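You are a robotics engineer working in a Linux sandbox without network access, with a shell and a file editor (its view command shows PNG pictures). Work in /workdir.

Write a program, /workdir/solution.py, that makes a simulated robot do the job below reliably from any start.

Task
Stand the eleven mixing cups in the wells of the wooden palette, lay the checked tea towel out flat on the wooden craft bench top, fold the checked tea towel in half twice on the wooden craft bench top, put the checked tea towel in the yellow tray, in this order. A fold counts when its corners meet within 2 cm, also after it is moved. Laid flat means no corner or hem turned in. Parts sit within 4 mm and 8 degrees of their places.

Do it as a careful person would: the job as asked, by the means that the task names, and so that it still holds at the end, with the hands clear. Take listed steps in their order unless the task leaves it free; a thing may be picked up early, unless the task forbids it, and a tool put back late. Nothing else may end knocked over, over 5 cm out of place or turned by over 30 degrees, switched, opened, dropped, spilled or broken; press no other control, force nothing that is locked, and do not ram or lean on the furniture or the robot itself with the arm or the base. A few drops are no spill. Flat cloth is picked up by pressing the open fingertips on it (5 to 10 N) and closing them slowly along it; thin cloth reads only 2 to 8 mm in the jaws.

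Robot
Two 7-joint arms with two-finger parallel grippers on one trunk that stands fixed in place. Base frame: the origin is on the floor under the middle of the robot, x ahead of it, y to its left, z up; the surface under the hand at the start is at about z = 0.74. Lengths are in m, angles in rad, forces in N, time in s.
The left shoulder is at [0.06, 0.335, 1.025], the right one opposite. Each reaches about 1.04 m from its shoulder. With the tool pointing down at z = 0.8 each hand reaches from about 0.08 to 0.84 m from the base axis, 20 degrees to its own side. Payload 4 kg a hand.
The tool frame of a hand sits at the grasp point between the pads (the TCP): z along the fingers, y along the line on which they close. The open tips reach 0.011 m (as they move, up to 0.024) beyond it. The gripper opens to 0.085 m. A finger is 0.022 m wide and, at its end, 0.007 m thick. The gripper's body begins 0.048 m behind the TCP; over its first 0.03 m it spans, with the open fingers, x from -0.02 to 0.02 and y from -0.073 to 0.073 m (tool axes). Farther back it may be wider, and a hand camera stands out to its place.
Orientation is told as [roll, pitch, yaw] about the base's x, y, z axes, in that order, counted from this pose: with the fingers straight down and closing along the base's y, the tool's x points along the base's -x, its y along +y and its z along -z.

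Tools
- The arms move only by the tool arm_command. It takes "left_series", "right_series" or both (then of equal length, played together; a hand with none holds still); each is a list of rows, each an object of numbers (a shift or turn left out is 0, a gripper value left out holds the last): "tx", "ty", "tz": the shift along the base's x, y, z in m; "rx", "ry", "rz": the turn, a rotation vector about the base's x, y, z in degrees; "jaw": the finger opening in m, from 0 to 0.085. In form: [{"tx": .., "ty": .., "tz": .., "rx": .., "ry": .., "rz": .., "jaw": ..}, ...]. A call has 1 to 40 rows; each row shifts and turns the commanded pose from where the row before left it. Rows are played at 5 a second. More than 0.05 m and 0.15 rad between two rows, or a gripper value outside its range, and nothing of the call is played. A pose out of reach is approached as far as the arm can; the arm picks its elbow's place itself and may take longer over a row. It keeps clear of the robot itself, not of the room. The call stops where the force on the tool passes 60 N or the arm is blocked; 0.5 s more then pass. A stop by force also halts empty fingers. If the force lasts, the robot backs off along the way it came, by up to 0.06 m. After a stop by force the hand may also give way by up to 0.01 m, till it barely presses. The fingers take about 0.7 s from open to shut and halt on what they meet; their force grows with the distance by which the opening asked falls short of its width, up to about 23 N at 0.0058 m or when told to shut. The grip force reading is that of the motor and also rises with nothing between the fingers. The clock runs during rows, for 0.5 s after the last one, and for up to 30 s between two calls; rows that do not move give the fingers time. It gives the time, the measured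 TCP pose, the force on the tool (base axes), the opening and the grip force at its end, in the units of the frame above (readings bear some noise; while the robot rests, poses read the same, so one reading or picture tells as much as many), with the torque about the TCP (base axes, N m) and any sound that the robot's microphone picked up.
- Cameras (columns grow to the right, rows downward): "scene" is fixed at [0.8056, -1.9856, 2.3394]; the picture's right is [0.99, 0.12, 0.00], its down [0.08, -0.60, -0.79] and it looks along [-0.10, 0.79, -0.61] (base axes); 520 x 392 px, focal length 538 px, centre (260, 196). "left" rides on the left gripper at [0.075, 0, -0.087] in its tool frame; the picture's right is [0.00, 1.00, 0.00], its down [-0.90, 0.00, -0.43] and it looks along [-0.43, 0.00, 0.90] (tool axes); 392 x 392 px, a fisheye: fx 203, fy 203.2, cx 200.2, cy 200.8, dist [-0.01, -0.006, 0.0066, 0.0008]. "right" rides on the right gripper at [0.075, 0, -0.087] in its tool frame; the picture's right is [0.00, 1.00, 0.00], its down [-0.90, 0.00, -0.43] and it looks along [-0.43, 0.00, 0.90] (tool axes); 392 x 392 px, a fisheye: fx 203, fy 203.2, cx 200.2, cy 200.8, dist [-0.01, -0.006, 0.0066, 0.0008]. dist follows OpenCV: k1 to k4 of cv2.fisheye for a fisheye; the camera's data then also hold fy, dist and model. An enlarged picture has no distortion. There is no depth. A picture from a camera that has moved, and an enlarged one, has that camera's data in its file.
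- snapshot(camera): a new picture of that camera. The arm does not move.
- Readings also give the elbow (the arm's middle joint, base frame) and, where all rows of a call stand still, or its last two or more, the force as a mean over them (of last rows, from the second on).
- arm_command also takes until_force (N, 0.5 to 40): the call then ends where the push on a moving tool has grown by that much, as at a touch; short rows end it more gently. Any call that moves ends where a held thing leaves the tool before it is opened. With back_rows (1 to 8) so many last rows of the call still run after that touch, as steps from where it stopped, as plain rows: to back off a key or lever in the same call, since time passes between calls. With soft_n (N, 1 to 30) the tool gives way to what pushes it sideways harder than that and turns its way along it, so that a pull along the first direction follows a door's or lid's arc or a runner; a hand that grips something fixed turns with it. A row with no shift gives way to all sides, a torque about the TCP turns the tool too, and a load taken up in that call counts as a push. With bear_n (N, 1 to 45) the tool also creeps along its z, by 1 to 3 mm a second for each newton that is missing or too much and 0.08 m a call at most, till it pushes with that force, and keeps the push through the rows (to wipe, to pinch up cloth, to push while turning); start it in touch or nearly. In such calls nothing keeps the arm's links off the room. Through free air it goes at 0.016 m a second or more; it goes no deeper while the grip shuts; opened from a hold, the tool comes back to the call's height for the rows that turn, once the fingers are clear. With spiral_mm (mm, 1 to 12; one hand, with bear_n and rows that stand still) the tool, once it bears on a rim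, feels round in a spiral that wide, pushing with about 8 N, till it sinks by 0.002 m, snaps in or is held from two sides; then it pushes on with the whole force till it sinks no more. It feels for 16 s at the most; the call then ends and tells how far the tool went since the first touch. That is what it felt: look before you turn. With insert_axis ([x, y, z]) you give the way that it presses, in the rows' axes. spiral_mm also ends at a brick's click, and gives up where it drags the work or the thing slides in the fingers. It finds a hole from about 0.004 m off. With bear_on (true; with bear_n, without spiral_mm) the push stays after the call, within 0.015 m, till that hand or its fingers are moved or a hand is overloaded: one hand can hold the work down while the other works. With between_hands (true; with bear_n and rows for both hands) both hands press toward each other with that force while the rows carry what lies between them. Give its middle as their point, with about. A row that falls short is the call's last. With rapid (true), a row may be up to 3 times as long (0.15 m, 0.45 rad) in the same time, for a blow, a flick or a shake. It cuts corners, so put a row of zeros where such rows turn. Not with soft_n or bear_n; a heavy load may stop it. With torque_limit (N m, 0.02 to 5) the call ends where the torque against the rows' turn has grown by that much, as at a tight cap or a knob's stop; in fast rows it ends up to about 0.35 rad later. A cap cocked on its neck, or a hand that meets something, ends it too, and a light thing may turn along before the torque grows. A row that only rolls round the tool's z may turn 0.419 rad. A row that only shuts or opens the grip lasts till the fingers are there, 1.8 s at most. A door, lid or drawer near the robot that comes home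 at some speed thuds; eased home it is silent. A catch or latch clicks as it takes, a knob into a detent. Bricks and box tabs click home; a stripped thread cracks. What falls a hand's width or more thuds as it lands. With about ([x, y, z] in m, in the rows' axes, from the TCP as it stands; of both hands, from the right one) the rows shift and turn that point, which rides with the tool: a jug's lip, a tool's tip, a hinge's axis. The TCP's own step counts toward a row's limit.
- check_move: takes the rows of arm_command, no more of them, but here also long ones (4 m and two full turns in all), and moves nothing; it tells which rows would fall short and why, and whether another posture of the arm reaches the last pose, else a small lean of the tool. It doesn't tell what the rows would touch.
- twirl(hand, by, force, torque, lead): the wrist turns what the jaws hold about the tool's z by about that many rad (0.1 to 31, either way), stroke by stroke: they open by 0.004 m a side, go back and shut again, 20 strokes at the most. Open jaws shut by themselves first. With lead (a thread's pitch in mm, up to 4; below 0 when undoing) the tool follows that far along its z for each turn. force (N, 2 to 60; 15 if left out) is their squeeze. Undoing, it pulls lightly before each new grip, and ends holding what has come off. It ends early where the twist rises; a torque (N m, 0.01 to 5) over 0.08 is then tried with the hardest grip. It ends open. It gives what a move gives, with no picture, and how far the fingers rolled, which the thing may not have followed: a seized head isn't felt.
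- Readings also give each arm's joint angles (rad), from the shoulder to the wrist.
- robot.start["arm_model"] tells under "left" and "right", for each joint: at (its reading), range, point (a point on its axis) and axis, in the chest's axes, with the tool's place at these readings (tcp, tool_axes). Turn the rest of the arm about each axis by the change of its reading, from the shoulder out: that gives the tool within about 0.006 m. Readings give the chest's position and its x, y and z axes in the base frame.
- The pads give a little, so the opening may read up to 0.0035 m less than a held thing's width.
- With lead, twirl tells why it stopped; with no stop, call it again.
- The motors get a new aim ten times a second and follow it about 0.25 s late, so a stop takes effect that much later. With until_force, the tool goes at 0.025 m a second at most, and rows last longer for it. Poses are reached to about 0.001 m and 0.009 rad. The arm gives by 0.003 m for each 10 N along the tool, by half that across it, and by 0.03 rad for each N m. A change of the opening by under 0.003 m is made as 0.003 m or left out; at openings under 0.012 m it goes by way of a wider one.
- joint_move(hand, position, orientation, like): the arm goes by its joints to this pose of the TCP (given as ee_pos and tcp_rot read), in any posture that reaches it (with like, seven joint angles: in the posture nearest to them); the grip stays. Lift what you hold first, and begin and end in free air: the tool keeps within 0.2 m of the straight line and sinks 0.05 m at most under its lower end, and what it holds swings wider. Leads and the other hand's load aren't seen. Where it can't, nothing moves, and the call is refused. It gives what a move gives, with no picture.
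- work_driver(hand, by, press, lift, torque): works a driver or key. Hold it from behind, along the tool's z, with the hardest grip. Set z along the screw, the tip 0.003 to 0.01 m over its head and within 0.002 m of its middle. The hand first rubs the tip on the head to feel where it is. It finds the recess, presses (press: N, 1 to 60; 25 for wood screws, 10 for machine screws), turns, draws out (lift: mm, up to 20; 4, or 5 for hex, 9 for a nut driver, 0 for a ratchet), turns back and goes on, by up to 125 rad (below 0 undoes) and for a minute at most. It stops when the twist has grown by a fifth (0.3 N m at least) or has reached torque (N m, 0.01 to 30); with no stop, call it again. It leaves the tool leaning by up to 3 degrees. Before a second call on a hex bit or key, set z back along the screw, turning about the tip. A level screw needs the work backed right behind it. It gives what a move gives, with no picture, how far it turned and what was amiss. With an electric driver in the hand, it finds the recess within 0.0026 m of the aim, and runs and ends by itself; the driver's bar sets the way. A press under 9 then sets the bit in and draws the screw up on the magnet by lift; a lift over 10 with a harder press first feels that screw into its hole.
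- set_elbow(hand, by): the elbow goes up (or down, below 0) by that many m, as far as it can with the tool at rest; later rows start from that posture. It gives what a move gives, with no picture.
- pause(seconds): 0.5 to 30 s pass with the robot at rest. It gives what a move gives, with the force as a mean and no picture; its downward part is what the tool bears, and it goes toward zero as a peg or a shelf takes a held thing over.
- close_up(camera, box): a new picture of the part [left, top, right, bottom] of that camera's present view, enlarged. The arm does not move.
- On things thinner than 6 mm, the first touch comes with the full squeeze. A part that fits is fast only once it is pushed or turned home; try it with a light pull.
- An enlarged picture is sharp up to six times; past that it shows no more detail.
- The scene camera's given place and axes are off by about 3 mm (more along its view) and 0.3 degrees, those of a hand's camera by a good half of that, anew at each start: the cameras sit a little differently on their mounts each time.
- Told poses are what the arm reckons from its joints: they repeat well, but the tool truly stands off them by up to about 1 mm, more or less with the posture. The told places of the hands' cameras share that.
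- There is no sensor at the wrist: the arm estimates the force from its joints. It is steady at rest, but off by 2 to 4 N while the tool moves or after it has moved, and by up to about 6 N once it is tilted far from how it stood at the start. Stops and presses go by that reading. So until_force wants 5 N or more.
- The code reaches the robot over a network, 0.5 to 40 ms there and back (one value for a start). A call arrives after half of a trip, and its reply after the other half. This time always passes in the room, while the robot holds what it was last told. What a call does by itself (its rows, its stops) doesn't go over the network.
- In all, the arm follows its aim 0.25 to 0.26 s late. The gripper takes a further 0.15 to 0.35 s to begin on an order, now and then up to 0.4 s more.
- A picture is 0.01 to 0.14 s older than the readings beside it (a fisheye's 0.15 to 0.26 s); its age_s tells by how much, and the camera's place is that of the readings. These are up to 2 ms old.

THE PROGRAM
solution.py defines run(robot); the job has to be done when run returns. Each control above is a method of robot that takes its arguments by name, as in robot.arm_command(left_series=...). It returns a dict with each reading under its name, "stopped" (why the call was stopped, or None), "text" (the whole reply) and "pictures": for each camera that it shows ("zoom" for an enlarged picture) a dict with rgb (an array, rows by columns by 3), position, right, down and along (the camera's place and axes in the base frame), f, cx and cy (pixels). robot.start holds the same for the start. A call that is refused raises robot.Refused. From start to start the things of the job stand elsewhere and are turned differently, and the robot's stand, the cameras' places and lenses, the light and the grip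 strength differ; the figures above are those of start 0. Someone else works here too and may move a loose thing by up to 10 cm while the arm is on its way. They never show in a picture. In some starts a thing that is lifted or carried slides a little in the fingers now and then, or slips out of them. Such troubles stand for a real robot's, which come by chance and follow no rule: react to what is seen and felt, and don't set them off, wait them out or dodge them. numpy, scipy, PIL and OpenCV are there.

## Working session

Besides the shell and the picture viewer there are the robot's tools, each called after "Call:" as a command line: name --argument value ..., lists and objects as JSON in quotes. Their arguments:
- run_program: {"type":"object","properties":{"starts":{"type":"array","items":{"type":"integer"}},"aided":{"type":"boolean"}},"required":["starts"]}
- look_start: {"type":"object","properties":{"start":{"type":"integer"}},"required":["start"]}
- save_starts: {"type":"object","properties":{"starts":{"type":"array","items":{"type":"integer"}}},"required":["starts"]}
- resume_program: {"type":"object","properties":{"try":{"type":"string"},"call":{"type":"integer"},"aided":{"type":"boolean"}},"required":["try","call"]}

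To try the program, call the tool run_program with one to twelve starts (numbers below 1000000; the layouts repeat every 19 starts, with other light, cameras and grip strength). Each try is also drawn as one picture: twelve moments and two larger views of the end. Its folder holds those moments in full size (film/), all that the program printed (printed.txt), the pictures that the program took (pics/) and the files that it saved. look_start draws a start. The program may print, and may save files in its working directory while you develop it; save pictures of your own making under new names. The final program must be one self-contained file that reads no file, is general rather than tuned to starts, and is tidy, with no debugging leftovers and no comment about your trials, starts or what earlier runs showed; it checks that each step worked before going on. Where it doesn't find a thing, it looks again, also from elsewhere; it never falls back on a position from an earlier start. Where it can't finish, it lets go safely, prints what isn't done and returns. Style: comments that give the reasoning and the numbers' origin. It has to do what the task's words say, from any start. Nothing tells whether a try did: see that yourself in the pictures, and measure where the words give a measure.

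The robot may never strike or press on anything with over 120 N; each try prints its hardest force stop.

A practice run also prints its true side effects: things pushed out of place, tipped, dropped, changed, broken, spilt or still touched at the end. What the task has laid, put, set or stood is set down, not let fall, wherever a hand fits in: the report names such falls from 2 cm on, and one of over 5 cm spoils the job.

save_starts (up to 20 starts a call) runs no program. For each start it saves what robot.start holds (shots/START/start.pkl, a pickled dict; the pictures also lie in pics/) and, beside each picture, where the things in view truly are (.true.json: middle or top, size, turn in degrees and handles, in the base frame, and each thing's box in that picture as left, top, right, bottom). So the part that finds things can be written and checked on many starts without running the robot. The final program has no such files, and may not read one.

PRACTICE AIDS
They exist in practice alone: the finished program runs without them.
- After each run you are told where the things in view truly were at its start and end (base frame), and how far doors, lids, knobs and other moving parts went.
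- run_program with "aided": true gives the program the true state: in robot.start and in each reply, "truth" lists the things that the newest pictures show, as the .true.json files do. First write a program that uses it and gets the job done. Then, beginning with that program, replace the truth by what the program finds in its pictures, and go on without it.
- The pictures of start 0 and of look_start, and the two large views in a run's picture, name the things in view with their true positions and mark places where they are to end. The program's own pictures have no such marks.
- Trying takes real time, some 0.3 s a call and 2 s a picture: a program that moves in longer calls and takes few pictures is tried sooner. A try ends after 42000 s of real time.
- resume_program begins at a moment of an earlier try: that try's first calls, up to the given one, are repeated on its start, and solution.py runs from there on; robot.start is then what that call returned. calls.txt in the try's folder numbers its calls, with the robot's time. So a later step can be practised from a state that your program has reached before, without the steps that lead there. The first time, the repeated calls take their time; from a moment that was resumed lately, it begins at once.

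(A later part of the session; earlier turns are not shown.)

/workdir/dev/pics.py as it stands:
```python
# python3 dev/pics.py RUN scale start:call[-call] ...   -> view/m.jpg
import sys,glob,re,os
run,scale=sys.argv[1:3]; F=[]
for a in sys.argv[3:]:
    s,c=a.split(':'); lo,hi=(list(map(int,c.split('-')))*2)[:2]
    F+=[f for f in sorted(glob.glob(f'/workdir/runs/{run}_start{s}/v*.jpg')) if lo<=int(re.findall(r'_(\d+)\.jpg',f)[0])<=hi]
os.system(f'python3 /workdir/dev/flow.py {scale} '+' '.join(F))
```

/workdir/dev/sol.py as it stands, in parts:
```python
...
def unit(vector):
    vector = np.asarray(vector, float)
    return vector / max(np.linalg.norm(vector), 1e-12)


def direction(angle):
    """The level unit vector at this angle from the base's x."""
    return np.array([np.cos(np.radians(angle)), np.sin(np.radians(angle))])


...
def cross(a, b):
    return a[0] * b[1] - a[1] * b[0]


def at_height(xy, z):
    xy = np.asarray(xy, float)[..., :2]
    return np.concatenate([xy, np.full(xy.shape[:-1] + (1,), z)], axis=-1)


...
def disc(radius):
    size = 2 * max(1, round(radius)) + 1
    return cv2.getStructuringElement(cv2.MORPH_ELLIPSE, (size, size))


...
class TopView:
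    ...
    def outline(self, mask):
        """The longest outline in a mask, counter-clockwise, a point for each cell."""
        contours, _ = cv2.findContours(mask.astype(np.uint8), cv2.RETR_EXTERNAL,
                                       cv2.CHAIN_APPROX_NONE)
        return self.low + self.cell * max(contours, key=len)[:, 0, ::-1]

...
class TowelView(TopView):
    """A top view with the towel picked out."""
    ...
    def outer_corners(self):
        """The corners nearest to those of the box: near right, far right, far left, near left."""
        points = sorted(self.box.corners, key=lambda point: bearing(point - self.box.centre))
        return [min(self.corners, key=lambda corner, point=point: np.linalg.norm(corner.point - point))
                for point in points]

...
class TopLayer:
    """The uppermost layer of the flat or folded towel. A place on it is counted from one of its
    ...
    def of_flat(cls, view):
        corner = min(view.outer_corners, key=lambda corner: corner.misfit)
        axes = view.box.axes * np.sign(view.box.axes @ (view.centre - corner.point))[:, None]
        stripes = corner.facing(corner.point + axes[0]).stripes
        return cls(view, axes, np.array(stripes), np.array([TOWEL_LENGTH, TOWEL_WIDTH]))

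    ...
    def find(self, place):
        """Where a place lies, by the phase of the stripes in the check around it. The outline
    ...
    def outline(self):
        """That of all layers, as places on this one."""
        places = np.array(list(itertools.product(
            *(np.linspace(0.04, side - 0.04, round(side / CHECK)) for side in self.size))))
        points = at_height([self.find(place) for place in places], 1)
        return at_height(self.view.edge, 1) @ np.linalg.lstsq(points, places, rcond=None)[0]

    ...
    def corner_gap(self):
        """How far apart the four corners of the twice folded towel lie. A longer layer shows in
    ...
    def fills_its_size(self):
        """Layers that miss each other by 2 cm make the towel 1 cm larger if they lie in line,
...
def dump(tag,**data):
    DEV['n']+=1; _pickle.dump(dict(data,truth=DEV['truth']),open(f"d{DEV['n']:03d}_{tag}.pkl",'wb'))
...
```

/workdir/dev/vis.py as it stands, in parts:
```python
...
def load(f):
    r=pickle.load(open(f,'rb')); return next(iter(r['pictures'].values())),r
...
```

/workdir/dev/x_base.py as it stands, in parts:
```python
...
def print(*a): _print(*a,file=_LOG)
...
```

```bash
cd /workdir; cat > dev/t_est3.py <<'E'
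import sys,pickle; sys.path.insert(0,'/workdir/dev')
import numpy as np, sol as so
so.log=lambda *a:None; so.dev_gap=lambda *a:None
R=pickle.load(open('/tmp/est2_074.pkl','rb'))
f=lambda v:'('+' '.join('%3d'%round(q) for q in v)+')'
def affine(L):
    places=np.array(list(so.itertools.product(*(np.linspace(0.04,side-0.04,round(side/so.CHECK)) for side in L.size))))
    pts=np.array([L.find(p) for p in places]); return np.linalg.lstsq(so.at_height(places,1),pts,rcond=None)[0]
X=[]
for r in R:
    L=so.TopLayer.of_flat(r['flat']); M=affine(L); F=r['flatC']; S=r['stripC']
    sh=lambda Q:(np.sum((Q[0]-Q[2])**2)-np.sum((Q[1]-Q[3])**2))/4/293
    Q=so.at_height([[0,0],[L.size[0],0],L.size,[0,L.size[1]]],1)@M*1000
    Q=Q[[np.argmin(np.linalg.norm(Q-q[:2],axis=1)) for q in F]]
    P=np.array([c.point for c in r['flat'].outer_corners])*1000; P=P[[np.argmin(np.linalg.norm(P-q[:2],axis=1)) for q in F]]
    # the hems' middles against the centre line
    g=lambda u,v:L.find(np.array([u,v]))
    ends=np.array([g(so.TOWEL_LENGTH/2,v) for v in(0.04,so.TOWEL_WIDTH-0.04)])
    vs=np.linspace(0.04,so.TOWEL_WIDTH-0.04,6)
    chord=np.mean([g(so.TOWEL_LENGTH-0.03,v)-g(0.03,v) for v in vs],axis=0)
    e=so.unit(ends[1]-ends[0]); sgn=np.sign(so.cross(chord,e))
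    c3=-sgn*chord@e*1000*390/330
    z=F[:,2]-741; sk=[(S[0]-S[1])[1],(S[3]-S[2])[1]]; ok=[z[0]<10,z[3]<10]
    y=np.mean([s for s,o in zip(sk,ok) if o])
    Ls=r['S']; u,v=Ls.outline().T
    by_hem=(u>0.005)&(u<0.04); sides=[np.median(v[by_hem&(side*(v-so.TOWEL_WIDTH/2)>0)]) for side in(-1,1)]
    X.append([sh(F[:,:2]),sh(P),sh(Q),c3,1000*(sum(sides)-so.TOWEL_WIDTH),y]); print(r['name'],f(X[-1]),f(sk),f(z))
X=np.array(X); y=X[:,-1]
for n,c in (('true',X[:,0]),('corners',X[:,1]),('affine',X[:,2]),('chord',X[:,3]),('mean',X[:,1:3].mean(1)),('strip',X[:,4])):
    p=np.polyfit(c,y,1); e=y-np.polyval(p,c); print(n,p.round(2),'sd %.1f mad %.1f'%(e.std(),1.48*np.median(abs(e-np.median(e)))))
E
python3 dev/t_est3.py
```

```text
703@348 ( -2   0  -4  -2  -3  -4) (  1  -8) (  0   0   1   0)
703@801 (-20 -13 -17 -17 -18 -19) (-15 -23) (  0   2   7   1)
703@857 (-13  -7  -9  -8  -7 -10) ( -4 -15) (  0   6  11   0)
704@516 ( -8  -3  -9  -8  -5  -2) ( -1  -2) (  9   8   1   0)
704@694 ( -3  -3  -3  -5   2   4) ( 10  -2) (  0   0   0   4)
704@1087 (-10  -4 -10  -9 -11 -27) (-24 -27) ( 10   2   3   7)
704@1222 (-12  -3  -3  -3 -17 -18) (-32 -18) ( 12   6  11   0)
705@455 (  4   3   5   6   2   6) (  9   4) (  0   0   1   0)
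706@644 ( 14  11  11   8  13  16) ( 16  42) (  1   0   0  14)
706@1015 ( 14   6   7   7   6  12) ( 12  19) (  0   1   2  13)
707@425 ( -4  -9  -4  -4   2   2) (  2   3) (  0  11   1   8)
708@363 ( -2  -4  -3  -2  -4  -2) (  2  -5) (  0   3   5   5)
708@548 ( 20  16  22  20  17  17) ( 17  30) (  0   0   0  12)
708@747 (  9   3   1  -1  11  16) ( 16  19) (  0   0   0  16)
709@403 ( 11   9  14  13   9   7) (  8   6) (  0   0   0   0)
710@491 (  1   2  -4  -5   6   2) (  3   2) (  4   0   0   0)
710@623 ( -1  -3   0   2 -10  -6) ( -2  -9) (  0  10   0   0)
710@810 ( 20  23  26  26   7  24) ( 28  19) (  0   3   0   2)
710@869 ( 13  12  18  18  10  13) ( 15  11) (  0   5   0   3)
711@369 ( -2  -1   6   7   2   4) (  2   5) (  1   0   0   0)
711@854 ( -3  -3  -5  -5  -4  -7) ( -3 -11) (  0   2   9   7)
712@419 (  3   1  10   7  10  12) ( 13  10) (  7   8   0   0)
712@627 ( -4  -7  -7  -7   3   3) (  8  -2) (  7   9   0   1)
712@1031 (-12  -7  -9  -8  -5  -3) (-16  -3) ( 12   9   0   5)
713@395 (  7   7   9   9  17  12) ( 13  11) (  0   0   0   0)
713@676 (  6   6  10  10   9  10) ( 11   9) (  0   1   0   1)
713@1099 ( -1  -1  -2  -2   4   4) (  3   5) (  0   4   0   0)
714@411 ( -2   0  -1   0  -1   1) (  2   0) (  0   0   8   1)
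true [1.   1.74] sd 5.5 mad 5.2
corners [1.12 1.18] sd 7.3 mad 5.2
affine [0.89 0.87] sd 6.7 mad 6.3
chord [0.9  0.95] sd 7.3 mad 6.7
mean [1.03 0.96] sd 6.8 mad 5.3
strip [1.13 0.6 ] sd 5.0 mad 2.8
```

```bash
cd /workdir; cat > dev/t_est4.py <<'E'
import sys,pickle; sys.path.insert(0,'/workdir/dev')
import numpy as np, sol as so
so.log=lambda *a:None; so.dev_gap=lambda *a:None
R=pickle.load(open('/tmp/est2_074.pkl','rb'))
f=lambda v:'('+' '.join('%3d'%round(q) for q in v)+')'
def affine(L):
    places=np.array(list(so.itertools.product(*(np.linspace(0.04,side-0.04,round(side/so.CHECK)) for side in L.size))))
    pts=np.array([L.find(p) for p in places]); return np.linalg.lstsq(so.at_height(places,1),pts,rcond=None)[0]
for r in R:
    Ls=r['S']; u,v=Ls.outline().T
    by_hem=(u>0.005)&(u<0.04); sides=[np.median(v[by_hem&(side*(v-so.TOWEL_WIDTH/2)>0)]) for side in(-1,1)]
    skew=1000*(sum(sides)-so.TOWEL_WIDTH)
    onf=(u>0.15)&(v>0.02)&(v<0.27); pf=np.polyfit(v[onf],u[onf],1); mir=2*(np.polyval(pf,[0.293,0])-0.195)*1000
    S=r['stripC']; Ms=affine(Ls)
    print(r['name'],'strip skew %.0f'%skew,'mirror x',f(mir),'true',f((S[0]-S[1])[:2]),f((S[3]-S[2])[:2]),'TR err',f(Ms[2]*1000-S[2,:2]))
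    for k,(L,(view,C)) in enumerate(zip(r['P'],r['packets'])):
        if k in(1,3): continue
        M=affine(L); u,v=L.outline().T
        T=(C[:,:2]/1000-M[2])@np.linalg.inv(M[:2])*1000
        longest=np.array((u[v<0.04].min(),v[u<0.04].min()))*1000
        on_fold=(v>0.75*L.size[1])&(u>0.015)&(u<0.15); slope,width=np.polyfit(u[on_fold],v[on_fold],1)
        mirrored=np.array([-slope*so.TOWEL_WIDTH,2*width-so.TOWEL_WIDTH+0.01])*1000
        ab=(Ms[2]+[-0.004,0.005]-M[2])@np.linalg.inv(M[:2])*1000
        print('     gap %2.0f est %2.0f'%(np.linalg.norm(C[:,None]-C,axis=-1).max(),1000*L.corner_gap()),'true uv',*map(f,T),'longest',f(longest),'mirror',f(mirrored),'umax %.0f'%(1000*(u.max()-L.size[0])),'absTR',f(ab) if k==0 else '','misfit %.2f'%view.outer_corners[1].misfit)
E
python3 dev/t_est4.py
```

```text
703@348 strip skew -3 mirror x (  2   3) true ( -2   1) ( -8  -8) TR err (  1  -4)
     gap 15 est 11 true uv (  0  -2) (  6 -11) ( -2   2) (  5  -4) longest ( -3 -10) mirror ( -6  -1) umax 2 absTR ( -1   1) misfit 0.27
     gap 18 est 15 true uv ( -2  15) (  7   1) ( -2   8) (  0   9) longest ( -3   1) mirror ( -6  17) umax 1 absTR  misfit 0.33
703@801 strip skew -18 mirror x (  7 -12) true ( -4 -15) ( -5 -23) TR err (  7  -1)
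703@857 strip skew -7 mirror x (  4  -1) true ( -5  -4) (  0 -15) TR err (  7  -7)
     gap 37 est 19 true uv (  8   1) ( 19 -22) (  1  10) (  4  -1) longest ( -1 -19) mirror ( -3   1) umax 2 absTR ( -3  12) misfit 0.42
704@516 strip skew -5 mirror x (  4   3) true (-10  -1) ( -8  -2) TR err (  0   1)
     gap 24 est 18 true uv (  2   4) (  7 -13) (  4   8) ( 12   5) longest ( -2 -10) mirror (-11  10) umax 5 absTR (  1   6) misfit 0.26
704@694 strip skew 2 mirror x (  2   3) true ( -6  10) ( -6  -2) TR err ( -4  -1)
     gap 14 est 11 true uv ( -2   1) (  0   1) ( -7  11) ( -3   9) longest ( -5   1) mirror (  2  12) umax 1 absTR ( -4   7) misfit 0.15
     gap 16 est  9 true uv ( -1   1) (  6  -7) ( -4   1) ( -1   0) longest ( -2  -9) mirror ( -3   2) umax 1 absTR  misfit 0.30
704@1087 strip skew -11 mirror x ( -7  17) true (  6 -24) (-27 -27) TR err ( -1  -1)
704@1222 strip skew -17 mirror x ( -8   9) true (-10 -32) (-12 -18) TR err (  2  -6)
705@455 strip skew 2 mirror x (  6   4) true ( -5   9) ( -2   4) TR err (  2   0)
     gap 18 est 11 true uv (  2  -2) (  2  -4) ( -7   8) ( -6  13) longest ( -6  -1) mirror ( -1  11) umax -1 absTR (-10   8) misfit 0.30
     gap 13 est  3 true uv ( -2   2) (  5  -3) ( -3   3) ( -1   7) longest ( -1  -3) mirror ( -9   0) umax 0 absTR  misfit 0.13
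706@644 strip skew 13 mirror x (  5   1) true ( -7  16) (-34  42) TR err (  0  -1)
     gap 53 est 22 true uv (  1  -2) ( -2   6) ( -4   1) ( 27  42) longest ( -3  -3) mirror (  7  21) umax 1 absTR ( -3  -4) misfit 0.22
706@1015 strip skew 6 mirror x (  6   0) true ( -4  12) (-20  19) TR err ( -1  -2)
     gap 27 est 12 true uv (  1   1) (  2   1) ( -7  -1) ( 10  20) longest ( -3  -4) mirror ( -3   9) umax 0 absTR ( -7   0) misfit 0.13
     gap 13 est  9 true uv (  2   4) (  8  -4) (  2  -5) (  5   0) longest ( -2  -9) mirror (-11   2) umax 0 absTR  misfit 0.27
707@425 strip skew 2 mirror x (  4   5) true ( -6   2) ( -5   3) TR err (  8   4)
     gap 12 est  8 true uv (  5  -1) (  2  -6) ( -3  -6) (  2  -5) longest ( -7  -4) mirror ( -1   2) umax -0 absTR (-11   6) misfit 0.25
     gap 28 est 18 true uv (  0  15) ( -1   9) (  2 -14) (  7 -13) longest ( -3  -9) mirror (  0  11) umax 5 absTR  misfit 0.39
708@363 strip skew -4 mirror x (  1   8) true (-10   2) (-16  -5) TR err (  3  -3)
     gap 85 est 29 true uv (  2  86) ( 26  99) (-11  14) (  5   3) longest (-14  15) mirror ( -3  30) umax 1 absTR (-18  11) misfit 0.72
708@548 strip skew 17 mirror x ( -4   5) true ( -8  17) (-18  30) TR err (  2   2)
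708@747 strip skew 11 mirror x (  6   3) true ( -1  16) (-24  19) TR err (  3  -5)
     gap 34 est 19 true uv (  5   2) (  2  -3) (-12   9) ( 14  25) longest (-11  -4) mirror (  2  12) umax 3 absTR (-11   5) misfit 0.48
709@403 strip skew 9 mirror x (  4   5) true ( -9   8) ( -7   6) TR err (  1  -2)
     gap 24 est 25 true uv (  2  -3) ( -2  -4) (-17  12) (-10  17) longest (-16  -1) mirror (  7  20) umax 3 absTR (-15   6) misfit 0.31
710@491 strip skew 6 mirror x (  6   2) true (-11   3) (-12   2) TR err ( -2  -2)
     gap 15 est 21 true uv (  2  -5) (  1 -10) (-10  -2) (  2   1) longest ( -8  -7) mirror (  0  15) umax 2 absTR ( -7  -2) misfit 0.25
710@623 strip skew -10 mirror x ( -3  10) true ( -2  -2) (-20  -9) TR err (  2   3)
     gap 29 est 23 true uv (  3  -2) ( 18 -26) (  8  -2) ( 29  -9) longest (  2 -23) mirror (-25  -5) umax 10 absTR (  4   0) misfit 0.54
710@810 strip skew 7 mirror x ( 12  -6) true (-17  28) ( -3  19) TR err (  3   0)
710@869 strip skew 10 mirror x (  4   1) true ( -6  15) ( -4  11) TR err (  3   0)
     gap 13 est 16 true uv (  3  -2) (  4  -5) ( -3  -1) (  2   8) longest ( -2  -3) mirror (  5  14) umax 3 absTR ( -7  -1) misfit 0.16
     gap 11 est 16 true uv ( -2   0) (  0  -2) ( -5   1) (  2   8) longest ( -2  -1) mirror (  4  16) umax 3 absTR  misfit 0.08
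711@369 strip skew 2 mirror x (  6   2) true (-10   2) ( -7   5) TR err (  2  -1)
     gap 19 est 29 true uv (  7  -7) (  5 -15) (  3   0) (  9   4) longest (  1 -14) mirror ( -4  17) umax 17 absTR ( -3  -2) misfit 0.25
711@854 strip skew -4 mirror x (  5   5) true ( -6  -3) ( -9 -11) TR err (  2  -5)
     gap 19 est 14 true uv (  2   0) (  4 -13) (  0   6) ( 11  -2) longest ( -2 -14) mirror ( -6  -2) umax 1 absTR ( -3   2) misfit 0.33
     gap 17 est 12 true uv (  0  14) (  1  -3) (  0  10) (  3   4) longest ( -2  -1) mirror (-11  12) umax -2 absTR  misfit 0.36
712@419 strip skew 10 mirror x (  4   3) true (-14  13) ( -5  10) TR err (  2  -2)
     gap 17 est 19 true uv (  4  -2) ( -5   0) ( -9  -1) ( -3   9) longest ( -9  -4) mirror (  3  14) umax 2 absTR (-10  -5) misfit 0.28
712@627 strip skew 3 mirror x (  4   4) true ( -9   8) ( -7  -2) TR err (  1  -4)
     gap 25 est 25 true uv (  7  -3) (  2 -10) ( -9  12) ( -3  10) longest ( -8 -11) mirror ( -2  15) umax 0 absTR ( -6   1) misfit 0.31
712@1031 strip skew -5 mirror x (  2   5) true (-15 -16) ( -2  -3) TR err (  6  -3)
     gap 34 est 25 true uv (  2   4) ( 11 -13) ( -4  17) (  3  11) longest ( -5 -14) mirror (  2  12) umax -0 absTR ( -7  14) misfit 0.32
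713@395 strip skew 17 mirror x (  5   2) true (-12  13) ( -6  11) TR err (  0  -3)
     gap 13 est  9 true uv (  1  -1) ( -4   2) ( -2  -4) (  3   8) longest ( -4  -2) mirror ( -7   8) umax 1 absTR ( -4  -5) misfit 0.16
     gap 15 est 11 true uv ( -1   2) ( -1   4) (  3 -11) ( 10  -6) longest ( -1 -11) mirror (-13  -8) umax 2 absTR  misfit 0.29
713@676 strip skew 9 mirror x (  6   2) true (-10  11) ( -6   9) TR err (  1  -1)
     gap 17 est 15 true uv (  1  -2) ( -3  -2) ( -9   4) ( -3  13) longest ( -7  -1) mirror (  2  13) umax 3 absTR ( -9   3) misfit 0.25
     gap  9 est  5 true uv ( -1   3) ( -3   2) ( -8   0) ( -2   3) longest ( -5  -2) mirror (  0   3) umax -2 absTR  misfit 0.16
713@1099 strip skew 4 mirror x (  4   3) true (-10   3) ( -6   5) TR err (  1  -3)
     gap 15 est 14 true uv (  3  -1) (  3  -7) ( -3   2) (  3   8) longest ( -4  -5) mirror (  1  10) umax 1 absTR ( -3  -4) misfit 0.18
     gap 22 est 17 true uv (  1   3) ( 11 -16) (  8 -13) ( 13 -10) longest (  2 -17) mirror (-20 -15) umax 5 absTR  misfit 0.46
714@411 strip skew -1 mirror x (  3   5) true ( -4   2) ( -1   0) TR err (  4  -1)
     gap 14 est  9 true uv (  0  -2) (  5  -6) ( -1   7) (  2   7) longest ( -1  -4) mirror ( -5   7) umax 3 absTR ( -1   1) misfit 0.13
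     gap 16 est 13 true uv (  1  -1) (  8 -16) (  4  -9) (  6  -9) longest (  0 -13) mirror ( -4  -8) umax 1 absTR  misfit 0.33
```

```bash
cd /workdir; cat > dev/t_est5.py <<'E'
import sys,pickle,os; sys.path.insert(0,'/workdir/dev')
import numpy as np, sol as so
so.log=lambda *a:None; so.dev_gap=lambda *a:None
f=lambda v:'('+' '.join('%3d'%round(q) for q in v)+')'
def affine(L):
    places=np.array(list(so.itertools.product(*(np.linspace(0.04,side-0.04,round(side/so.CHECK)) for side in L.size))))
    pts=np.array([L.find(p) for p in places]); return np.linalg.lstsq(so.at_height(places,1),pts,rcond=None)[0]
if not os.path.exists('/tmp/est5.pkl'):
    R=pickle.load(open('/tmp/est2_074.pkl','rb')); D=[]
    for r in R:
        for k,(L,(view,C)) in enumerate(zip(r['P'],r['packets'])):
            if k==0:
                L=min((so.replace(L,stripes=np.array(st)) for st in so.itertools.product((1,-1),repeat=2)),key=lambda L:np.linalg.norm(affine(L)[2]*1000-C[0,:2])); st=L.stripes
            L=so.replace(L,stripes=st); M=affine(L)
            D.append(dict(name=r['name']+'/%d'%k,uv=L.outline()*1000,T=(C[:,:2]/1000-M[2])@np.linalg.inv(M[:2])*1000,C=C,fills=L.fills_its_size()))
    pickle.dump(D,open('/tmp/est5.pkl','wb'))
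D=pickle.load(open('/tmp/est5.pkl','rb'))
def est(uv,ang=20,loop=8,z=6,show=False):
    u,v=uv.T
    on=(v>0.75*146.4)&(u>15)&(u<150); slope,width=np.polyfit(u[on],v[on],1)
    out=[uv[np.argmin(uv@so.direction(a))] for a in(ang,45,90-ang)]
    longest=np.array((u[v<40].min(),v[u<40].min()))+1.5
    low=np.clip((slope*293,2*width-293+loop),longest,(max(u.max()-195.2,longest[0]),np.inf))
    P=[(1.5,1.5,z)]+[(*p,z/2) for p in out]+[(*low,0)]
    P=np.array(P); g=np.linalg.norm(P[:,None]-P,axis=-1).max()
    if show: return g,P[1:,:2]
    return g
if __name__=='__main__':
    for d in D:
        if d['name'][-1] in '13': continue
        C=d['C']; g,P=est(d['uv'],show=True)
        print(d['name'],'%2.0f/%2.0f est %2.0f'%(np.linalg.norm(C[:,None]-C,axis=-1).max(),np.linalg.norm(C[:,None,:2]-C[:,:2],axis=-1).max(),g),d['fills'],''.join(map(f,d['T'])),' seen',''.join(map(f,P)))
    for ang in(10,15,20,25,30):
      for loop in(6,8,10):
        E=np.array([(est(d['uv'],ang,loop),np.linalg.norm(d['C'][:,None]-d['C'],axis=-1).max()) for d in D if d['name'][:7] not in('706@644','706@101','708@747','708@363')])
        e=E[:,0]-E[:,1]; print(ang,loop,'mean %.1f sd %.1f'%(e.mean(),e.std()))
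E
python3 dev/t_est5.py
```

```text
703@348/0 15/15 est 13 True (  0  -2)(  6 -11)( -2   2)(  5  -4)  seen (  0   2)(  6  -9)(  6  -9)(  2  -3)
703@348/2 18/17 est 17 True ( -2   1)(  7 -14)( -2  -7)(  0  -6)  seen ( -1  -3)(  0  -5)(  9 -13)(  2 -12)
703@857/0 37/36 est 37 True (  8   1)( 19 -22)(  1  10)(  4  -1)  seen ( -1  12)( 19 -17)( 20 -18)(  2  -1)
704@516/0 24/21 est 19 True (  2   4)(  7 -13)(  4   8)( 12   5)  seen (  0   3)( 11 -10)( 11 -10)(  5   7)
704@694/0 14/12 est 11 True ( -2   1)(  0   1)( -7  11)( -3   9)  seen (  1   3)(  2   1)(  2   1)( -2  10)
704@694/2 16/12 est 16 True ( -1   1)(  6  -7)( -4   1)( -1   0)  seen ( -1   6)(  6  -7)(  8  -8)(  1  -1)
705@455/0 18/18 est 17 True (  2  -2)(  2  -4)( -7   8)( -6  13)  seen ( -6  13)(  3  -1)(  3  -1)( -1   9)
705@455/2 13/12 est 11 True ( -2   2)(  5  -3)( -3   3)( -1   7)  seen ( -1   5)(  0   3)(  7  -3)(  1  -2)
706@644/0 53/52 est 21 True (  1  -2)( -2   6)( -4   1)( 27  42)  seen (  0   3)(  2  -2)(  2  -2)( -1  18)
706@1015/0 27/26 est  9 True (  1   1)(  2   1)( -7  -1)( 10  20)  seen ( -3   3)( -2   1)(  1  -2)(  0   7)
706@1015/2 13/10 est 14 True (  2   4)(  8  -4)(  2  -5)(  5   0)  seen (  0   5)(  5  -5)(  7  -7)(  0  -1)
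707@425/0 12/ 9 est  7 True (  5  -1)(  2  -6)( -3  -6)(  2  -5)  seen ( -2   0)( -1  -2)(  3  -4)(  0  -1)
707@425/2 28/28 est 26 True (  1   0)( -1  -6)(  3 -29)(  8 -28)  seen (  5 -22)(  6 -24)(  6 -24)(  0 -21)
708@363/0 85/81 est 27 False (  2  86)( 26  99)(-11  14)(  5   3)  seen (-14  21)(-12  19)(-12  19)(  1  28)
708@747/0 34/31 est 19 True (  5   2)(  2  -3)(-12   9)( 14  25)  seen (-11  12)( -1  -4)( -1  -4)( -2   9)
709@403/0 24/24 est 22 True (  2  -3)( -2  -4)(-17  12)(-10  17)  seen (-16  15)(-15  13)(  1   0)( -7  17)
710@491/0 15/13 est 20 True (  2  -5)(  1 -10)(-10  -2)(  2   1)  seen ( -7   4)( -6   2)(  3  -7)(  0  13)
710@623/0 29/28 est 31 False (  3  -2)( 18 -26)(  8  -2)( 29  -9)  seen (  3   1)( 20 -23)( 20 -23)( 10  -8)
710@869/0 13/13 est 16 True (  3  -2)(  4  -5)( -3  -1)(  2   8)  seen ( -2   4)( -1   2)(  6  -2)( -1  12)
710@869/2 11/11 est 14 True ( -2   0)(  0  -2)( -5   1)(  2   8)  seen ( -2   5)(  1   1)(  1   1)( -1  13)
711@369/0 19/19 est 29 False (  7  -7)(  5 -15)(  3   0)(  9   4)  seen (  5 -12)(  6 -14)(  6 -14)(  4  14)
711@854/0 19/19 est 16 True (  2   0)(  4 -13)(  0   6)( 11  -2)  seen (  4 -12)(  5 -14)(  5 -14)(  1  -4)
711@854/2 17/17 est 17 True (  0  -1)(  1 -18)(  0  -5)(  4 -10)  seen (  2 -13)(  3 -15)(  3 -15)(  0 -14)
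712@419/0 17/13 est 16 True (  4  -2)( -5   0)( -9  -1)( -3   9)  seen ( -7   3)( -6   1)(  1  -4)( -3  11)
712@627/0 25/25 est 29 True (  7  -3)(  2 -10)( -9  12)( -3  10)  seen ( -7  15)(  4 -10)(  6 -11)(  0  13)
712@1031/0 34/34 est 26 True (  2   4)( 11 -13)( -4  17)(  3  11)  seen ( -1   3)( 13 -12)( 13 -12)( -2  10)
713@395/0 13/13 est  9 True (  1  -1)( -4   2)( -2  -4)(  3   8)  seen ( -3   6)(  2  -2)(  2  -2)(  1   6)
713@395/2 15/15 est 14 True ( -1   2)( -1   4)(  3 -11)( 10  -6)  seen (  5  -9)(  6 -11)(  6 -11)(  2  -9)
713@676/0 17/16 est 12 True (  1  -2)( -3  -2)( -9   4)( -3  13)  seen ( -7   8)( -1   0)( -1   0)( -2  11)
713@676/2  9/ 7 est  7 True ( -1   3)( -3   2)( -8   0)( -2   3)  seen ( -5   2)( -3   0)( -3   0)( -2   1)
713@1099/0 15/15 est 15 True (  3  -1)(  3  -7)( -3   2)(  3   8)  seen ( -1   5)(  5  -5)(  5  -5)( -1   8)
713@1099/2 22/22 est 24 True (  1   3)( 11 -16)(  8 -13)( 13 -10)  seen (  2   4)( 13 -17)( 13 -17)(  5 -15)
714@411/0 14/14 est  9 True (  0  -2)(  5  -6)( -1   7)(  2   7)  seen (  2   3)(  7  -3)(  7  -3)(  3   5)
714@411/2 16/16 est 18 True (  1  -1)(  8 -16)(  4  -9)(  6  -9)  seen (  1   2)( 10 -13)( 10 -13)(  2 -10)
10 6 mean -0.2 sd 3.5
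10 8 mean 0.2 sd 3.7
10 10 mean 0.8 sd 3.7
15 6 mean -1.3 sd 3.0
15 8 mean -0.9 sd 3.2
15 10 mean -0.2 sd 3.3
20 6 mean -1.6 sd 3.0
20 8 mean -1.1 sd 3.2
20 10 mean -0.4 sd 3.3
25 6 mean -1.9 sd 2.8
25 8 mean -1.4 sd 3.0
25 10 mean -0.6 sd 3.1
30 6 mean -2.6 sd 3.1
30 8 mean -2.0 sd 3.2
30 10 mean -1.1 sd 3.5
```

```bash
cd /workdir; python3 dev/pics.py 074 1.4 710:537 711:415 710:915 714:457 705:500 712:673
```

```text
(388, 1796, 3)
```

View /workdir/view/m.jpg

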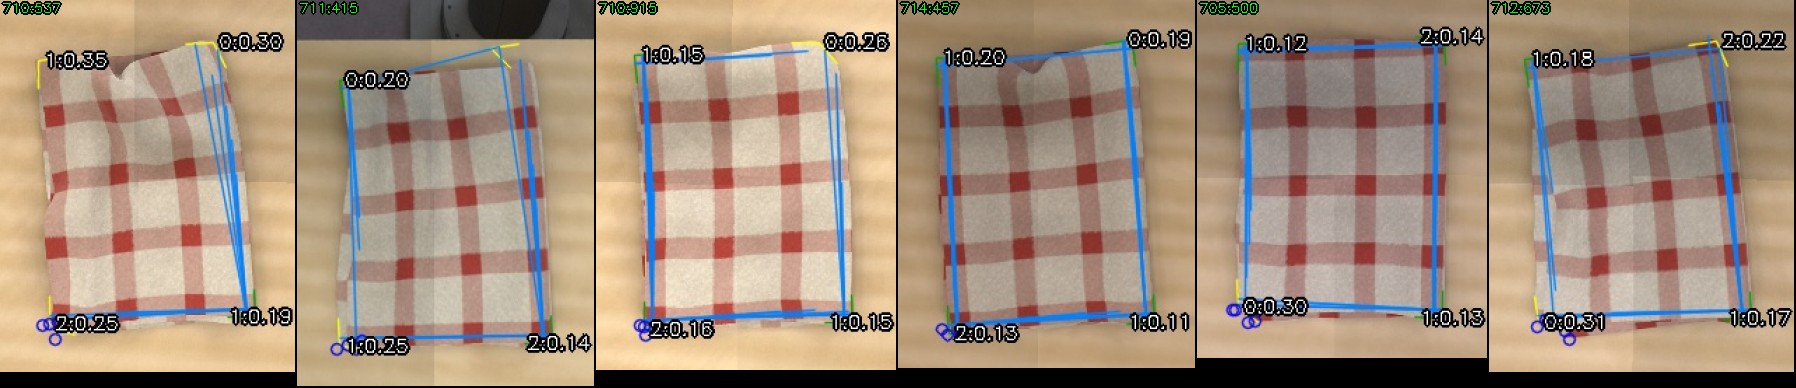

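```bash
cd /workdir; cat > dev/t_seg.py <<'E'
import sys,pickle,glob,os; sys.path.insert(0,'/workdir/dev')
import numpy as np, sol as so, cv2
so.log=lambda *a:None
out=[]
for a in sys.argv[2:]:
    s,c=a.split(':'); d=f'/workdir/runs/{sys.argv[1]}_start{s}'
    f=glob.glob(d+f'/v*_towel_{c}.jpg')[0]; D=pickle.load(open(d+'/d'+os.path.basename(f)[1:4]+'_towel.pkl','rb'))
    v=so.TowelView(D['pictures'],D['low'],D['high'],D['edge_x'],so.CLOTH_Z+0.006)
    im=v.rgb[...,::-1].copy(); e=((v.edge-v.low)/v.cell).round().astype(int); im[e[:,0],e[:,1]]=(255,0,0)
    g=lambda x,a,b:cv2.cvtColor(np.uint8(np.clip((x-a)/(b-a)*255,0,255)),cv2.COLOR_GRAY2BGR)
    out.append(cv2.resize(np.hstack([im,g(v.yellowness,-0.1,0.3),g(v.redness,-0.1,0.3)]),None,fx=2,fy=2))
    print(D['edge_x'],np.percentile(v.yellowness[v.cloth],[10,35,50,90]),np.percentile(v.yellowness[~v.cloth&(v.xy[...,0]>D['edge_x'])],[1,10,50,90]))
W=max(o.shape[1] for o in out)
cv2.imwrite('/workdir/view/m.jpg',np.vstack([np.pad(o,((0,0),(0,W-o.shape[1]),(0,0))) for o in out]))
E
python3 dev/t_seg.py 074 711:415
```

```text
0.3462408070678129 [0.0121 0.0262 0.03   0.0533] [-0.0683  0.1395  0.1716  0.2041]
```

View /workdir/view/m.jpg

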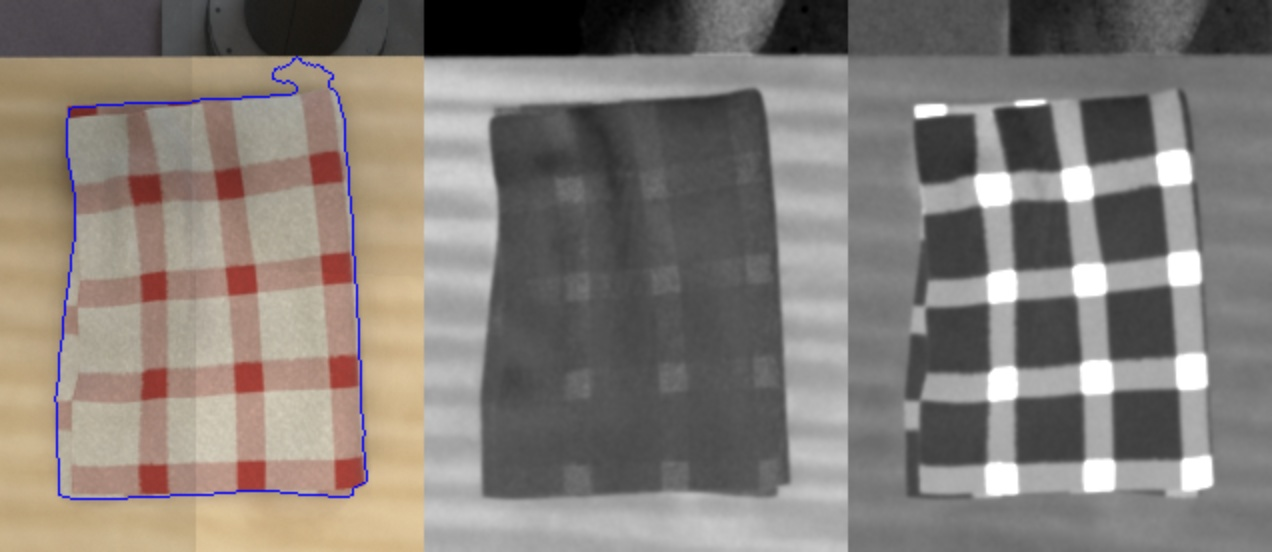

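```bash
cd /workdir; cp -r src src_bak20; cat dev/ed.py; cat > dev/t_seg2.py <<'E'
import sys,pickle,glob,os; sys.path.insert(0,'/workdir/dev')
import numpy as np, sol as so, cv2
from scipy import ndimage
so.log=lambda *a:None
for d in sorted(glob.glob('/workdir/runs/074_start*')):
    F=sorted(glob.glob(d+'/d*_towel.pkl')); s=d[-3:]
    for f in F[::max(1,len(F)//6)][:7]:
        D=pickle.load(open(f,'rb')); v=so.TowelView(D['pictures'],D['low'],D['high'],D['edge_x'])
        c=np.percentile(v.yellowness[v.cloth],35); ring=v.bare&(cv2.dilate(v.cloth.astype(np.uint8),so.disc(20))>0)&~(cv2.dilate(v.cloth.astype(np.uint8),so.disc(4))>0)
        inner=ndimage.binary_erosion(v.cloth,iterations=3)&(v.stripes<1.3)
        s+=' | %3d %3d %3d'%tuple(1000*(np.array([np.percentile(v.yellowness[inner],99.5),*np.percentile(v.yellowness[ring],[2,50])])-c))
    print(s)
E
python3 dev/t_seg2.py
```

```text
def sub(f,*pairs):
    import glob
    f=glob.glob('/workdir/src/'+f+'*')[0] if not f.startswith('dev') else '/workdir/'+f; s=open(f).read()
    for a,b in zip(pairs[::2],pairs[1::2]):
        if isinstance(a,tuple):
            assert s.count(a[0])==1,(f,a[0],s.count(a[0])); i=s.index(a[0]); j=s.index(a[1],i+1) if a[1] else len(s); s=s[:i]+b+s[j:]
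        else:
            assert s.count(a)==1,(f,a,s.count(a)); s=s.replace(a,b)
    open(f,'w').write(s)
703 |  17 114 148 |  17 119 160 |  16 111 146 |  25 110 156 |  15 125 157 |  18 118 155 |  23 117 153
704 |  45 110 147 |  22 127 163 |  20 113 160 |  22 115 156 |  23 109 163 |  26 117 162 |  22 109 162
705 |  24 111 145 |  17 129 166 |  16 124 159 |  31 107 153 |  19 117 158 |  19 121 157 |  17 120 158
706 |  35 113 151 |  40 113 153 |  17 124 156 |  25 118 153 |  22 128 165 |  19 129 162 |  20 347 582
707 |  32 126 165 |  28 131 175 |  37 116 162 |  31 138 181 |  29 132 172 |  34 131 184 |  34 129 183
708 |  26 111 150 |  19 138 172 |  22 122 171 |  22 123 169 |  20 142 172 |  21 110 161 |  18 138 169
709 |  33 117 158 |  31 127 171 |  27 122 162 |  47 128 170 |  24 119 167 |  26 121 172 |  31 122 165
710 |  36 116 148 |  19 121 153 |  35 125 155 |  36 121 151 |  71 138 183 |  25 127 157 |  35 124 155
711 |  41 107 139 |  41 130 163 |  53 109 153 |  35 108 147 |  29 116 159 |  31 115 154 |  23 362 628
712 |  29 109 152 |  26 114 154 |  18 107 141 |  21 122 155 |  24 114 148 |  18 123 164 |  20 125 156
713 |  30 121 166 |  19 127 174 |  33 113 167 |  23 346 625 |  46 118 165 |  21 138 172
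714 |  35 109 147 |  22 121 156 |  34 391 570 |  31 113 159 |  29 107 154 |  38 109 153
```

```bash
cd /workdir; for r in 026 027 036 061 074; do grep -H -B1 "!! arm_command.*left the tool" runs/${r}_start*/log.txt | grep -v '^--' | cut -c6-170; done | head -70; grep -h TROUBLE runs/074_start*/log.txt | sed 's/.*TROUBLE//' | cut -c1-90 | sort | uniq -c | sort -rn
```

```text
026_start580/log.txt-[360 512s 4528r]   lifted [0.0024, 0.0016]
026_start580/log.txt:[361 515s 4557r]   !! arm_command stopped in row 11 (right hand): the held thing left the tool; the commanded pose is now the measured one
027_start614/log.txt-[172 262s 2880r]   TRUE in [[0.374, -0.092, 0.741], [0.38, -0.098, 0.741], [0.374, -0.099, 0.743], [0.378, -0.101, 0.744]] 0.25 0.762
027_start614/log.txt:[175 265s 2921r]   !! arm_command stopped in row 1 (left hand): the held thing left the tool; the commanded pose is now the measured one
027_start616/log.txt-[80 136s 1858r] pinched [('right', array([ 0.6288, -0.242 ]), 0.0057, array([-0.4,  0.4,  8.3]), 0.7665)]
027_start616/log.txt:[81 137s 1868r]   !! arm_command stopped in row 2 (right hand): the held thing left the tool; the commanded pose is now the measured one
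027_start619/log.txt-[150 220s 2331r]   ridge [('left', array([ 0.5119, -0.0366]), 0, 0), ('right', array([ 0.3817, -0.0372]), 180, -10)]
027_start619/log.txt:[153 229s 2401r]   !! arm_command stopped in row 9 (left hand): the held thing left the tool; the commanded pose is now the measured one
027_start624/log.txt-[50 70s 434r]   TRUE hang [[0.739, 0.048, 1.025], [0.706, 0.116, 0.932], [0.758, 0.18, 0.989], [0.762, 0.058, 1.129]] 0.11 1.247
027_start624/log.txt:[51 73s 482r]   !! arm_command stopped in row 12 (right hand): the held thing left the tool; the commanded pose is now the measured one
027_start626/log.txt-[40 48s 193r] == unravel 0
027_start626/log.txt:[45 56s 293r]   !! arm_command stopped in row 12 (right hand): the held thing left the tool; the commanded pose is now the measured one
027_start626/log.txt-[108 168s 1981r]   lifted [0.0015]
027_start626/log.txt:[109 172s 2015r]   !! arm_command stopped in row 15 (right hand): the held thing left the tool; the commanded pose is now the measured one
027_start626/log.txt-[229 356s 4048r]   ridge [('left', array([ 0.5134, -0.0358]), 1, 0), ('right', array([ 0.3832, -0.0369]), 181, -10)]
027_start626/log.txt:[232 366s 4149r]   !! arm_command stopped in row 8 (right hand): the held thing left the tool; the commanded pose is now the measured one
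036_start662/log.txt-[427 609s 3999r] pinched [('left', array([ 0.359 , -0.2289]), 0.004, array([ 1.4, -3.1,  8.7]), 0.7674), ('right', array([ 0.5812, -0.2214]), 0.
036_start662/log.txt:[428 610s 4012r]   !! arm_command stopped in row 2 (left hand): the held thing left the tool; the commanded pose is now the measured one
036_start663/log.txt-[262 316s 1076r] == unravel 1
036_start663/log.txt:[267 324s 1141r]   !! arm_command stopped in row 12 (right hand): the held thing left the tool; the commanded pose is now the measured one
061_start614/log.txt-[180 254s 1258r] follow tray [-0.0017 -0.0095 -0.0134]
061_start614/log.txt:[184 260s 1297r]   !! arm_command stopped in row 5 (left hand): the held thing left the tool; the commanded pose is now the measured one
061_start673/log.txt-[57 76s 183r] == unravel 1
061_start673/log.txt:[62 84s 199r]   !! arm_command stopped in row 12 (right hand): the held thing left the tool; the commanded pose is now the measured one
061_start681/log.txt-[57 69s 169r] == unravel 1
061_start681/log.txt:[62 79s 191r]   !! arm_command stopped in row 15 (right hand): the held thing left the tool; the commanded pose is now the measured one
074_start703/log.txt-[689 980s 3424r]   lifted [0.0032, 0.0036]
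074_start703/log.txt:[691 986s 3466r]   !! arm_command stopped in row 11 (left hand): the held thing left the tool; the commanded pose is now the measured one
074_start705/log.txt-[948 1381s 5035r]   TRUE  [[0.522, -0.105, 0.766], [0.323, -0.265, 0.836], [0.369, -0.29, 0.748], [0.541, -0.001, 0.741]] 0.27 0.886
074_start705/log.txt:[952 1390s 5084r]   !! arm_command stopped in row 10 (left hand): the held thing left the tool; the commanded pose is now the measured one
074_start707/log.txt-[301 357s 412r] == unravel 0
074_start707/log.txt:[306 365s 437r]   !! arm_command stopped in row 12 (right hand): the held thing left the tool; the commanded pose is now the measured one
074_start707/log.txt-[498 668s 1822r]   TRUE in [[0.574, -0.204, 0.742], [0.569, -0.202, 0.741], [0.566, -0.199, 0.749], [0.569, -0.203, 0.744]] 0.25 0.761
074_start707/log.txt:[500 671s 1848r]   !! arm_command stopped in row 1 (left hand): the held thing left the tool; the commanded pose is now the measured one
074_start707/log.txt-[604 841s 2793r]   TRUE  [[0.48, 0.047, 0.749], [0.445, 0.045, 0.752], [0.433, 0.174, 0.742], [0.426, 0.269, 0.764]] 0.22 0.898
074_start707/log.txt:[608 848s 2836r]   !! arm_command stopped in row 10 (right hand): the held thing left the tool; the commanded pose is now the measured one
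074_start708/log.txt-[289 365s 844r]   lifted [0.0029]
074_start708/log.txt:[291 374s 919r]   !! arm_command stopped in row 20 (left hand): the held thing left the tool; the commanded pose is now the measured one
074_start709/log.txt-[573 843s 2958r] pinched [('left', array([0.4414, 0.1129]), 0.0081, array([-0.3,  2.7, 10. ]), 0.7681)]
074_start709/log.txt:[574 844s 2962r]   !! arm_command stopped in row 2 (left hand): the held thing left the tool; the commanded pose is now the measured one
074_start712/log.txt-[482 673s 1967r] pinched [('right', array([ 0.4176, -0.1643]), 0.0057, array([ 2.1, -1.8,  9.2]), 0.7682)]
074_start712/log.txt:[483 674s 1972r]   !! arm_command stopped in row 2 (right hand): the held thing left the tool; the commanded pose is now the measured one
074_start712/log.txt-[822 1259s 5002r]   lifted [0.0057]
074_start712/log.txt:[824 1266s 5045r]   !! arm_command stopped in row 12 (left hand): the held thing left the tool; the commanded pose is now the measured one
074_start713/log.txt-[261 330s 386r]   lifted [0.0016]
074_start713/log.txt:[262 332s 394r]   !! arm_command stopped in row 8 (right hand): the held thing left the tool; the commanded pose is now the measured one
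074_start713/log.txt-[1064 1601s 6129r] slid [array([4.5, 1.6, 7.5]), array([-0.5, -0.1,  4.9])]
074_start713/log.txt:[1065 1602s 6131r]   !! arm_command stopped in row 2 (right hand): the held thing left the tool; the commanded pose is now the measured one
074_start714/log.txt-[698 960s 2988r] pinched [('left', array([ 0.3584, -0.2559]), 0.0065, array([-0.1, -3. ,  8. ]), 0.7668), ('right', array([ 0.5681, -0.2826]), 0
074_start714/log.txt:[699 961s 2994r]   !! arm_command stopped in row 2 (left hand): the held thing left the tool; the commanded pose is now the measured one
074_start714/log.txt-[710 972s 3017r] == unravel 1
074_start714/log.txt:[715 982s 3030r]   !! arm_command stopped in row 13 (left hand): the held thing left the tool; the commanded pose is now the measured one
074_start714/log.txt-[931 1375s 4877r]   lifted [0.0061]
074_start714/log.txt:[933 1382s 4927r]   !! arm_command stopped in row 13 (right hand): the held thing left the tool; the commanded pose is now the measured one
     13  the corners of the folded towel do not meet
      9  the two hands find no room on the towel
      9  the right hand holds no cloth
      8  the left hand holds no cloth
      5  the corners of the first fold do not meet
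      5  right hand out of reach, approached as far as the arm can: row 8 (row 8: the arm would me
      2  stopped in row 2 (right hand): the held thing left the tool; the commanded pose is now th
      2  stopped in row 2 (left hand): the held thing left the tool; the commanded pose is now the
      2  right hand out of reach, approached as far as the arm can: row 9 (row 9: the arm would me
      1  the hand holds no cup
      1  stopped in row 8 (right hand): the held thing left the tool; the commanded pose is now th
      1  stopped in row 20 (left hand): the held thing left the tool; the commanded pose is now th
      1  stopped in row 13 (right hand): the held thing left the tool; the commanded pose is now t
      1  stopped in row 13 (left hand): the held thing left the tool; the commanded pose is now th
      1  stopped in row 12 (right hand): the held thing left the tool; the commanded pose is now t
      1  stopped in row 12 (left hand): the held thing left the tool; the commanded pose is now th
      1  stopped in row 11 (left hand): the held thing left the tool; the commanded pose is now th
      1  stopped in row 10 (right hand): the held thing left the tool; the commanded pose is now t
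      1  stopped in row 10 (left hand): the held thing left the tool; the commanded pose is now th
      1  stopped in row 1 (left hand): the held thing left the tool; the commanded pose is now the
```

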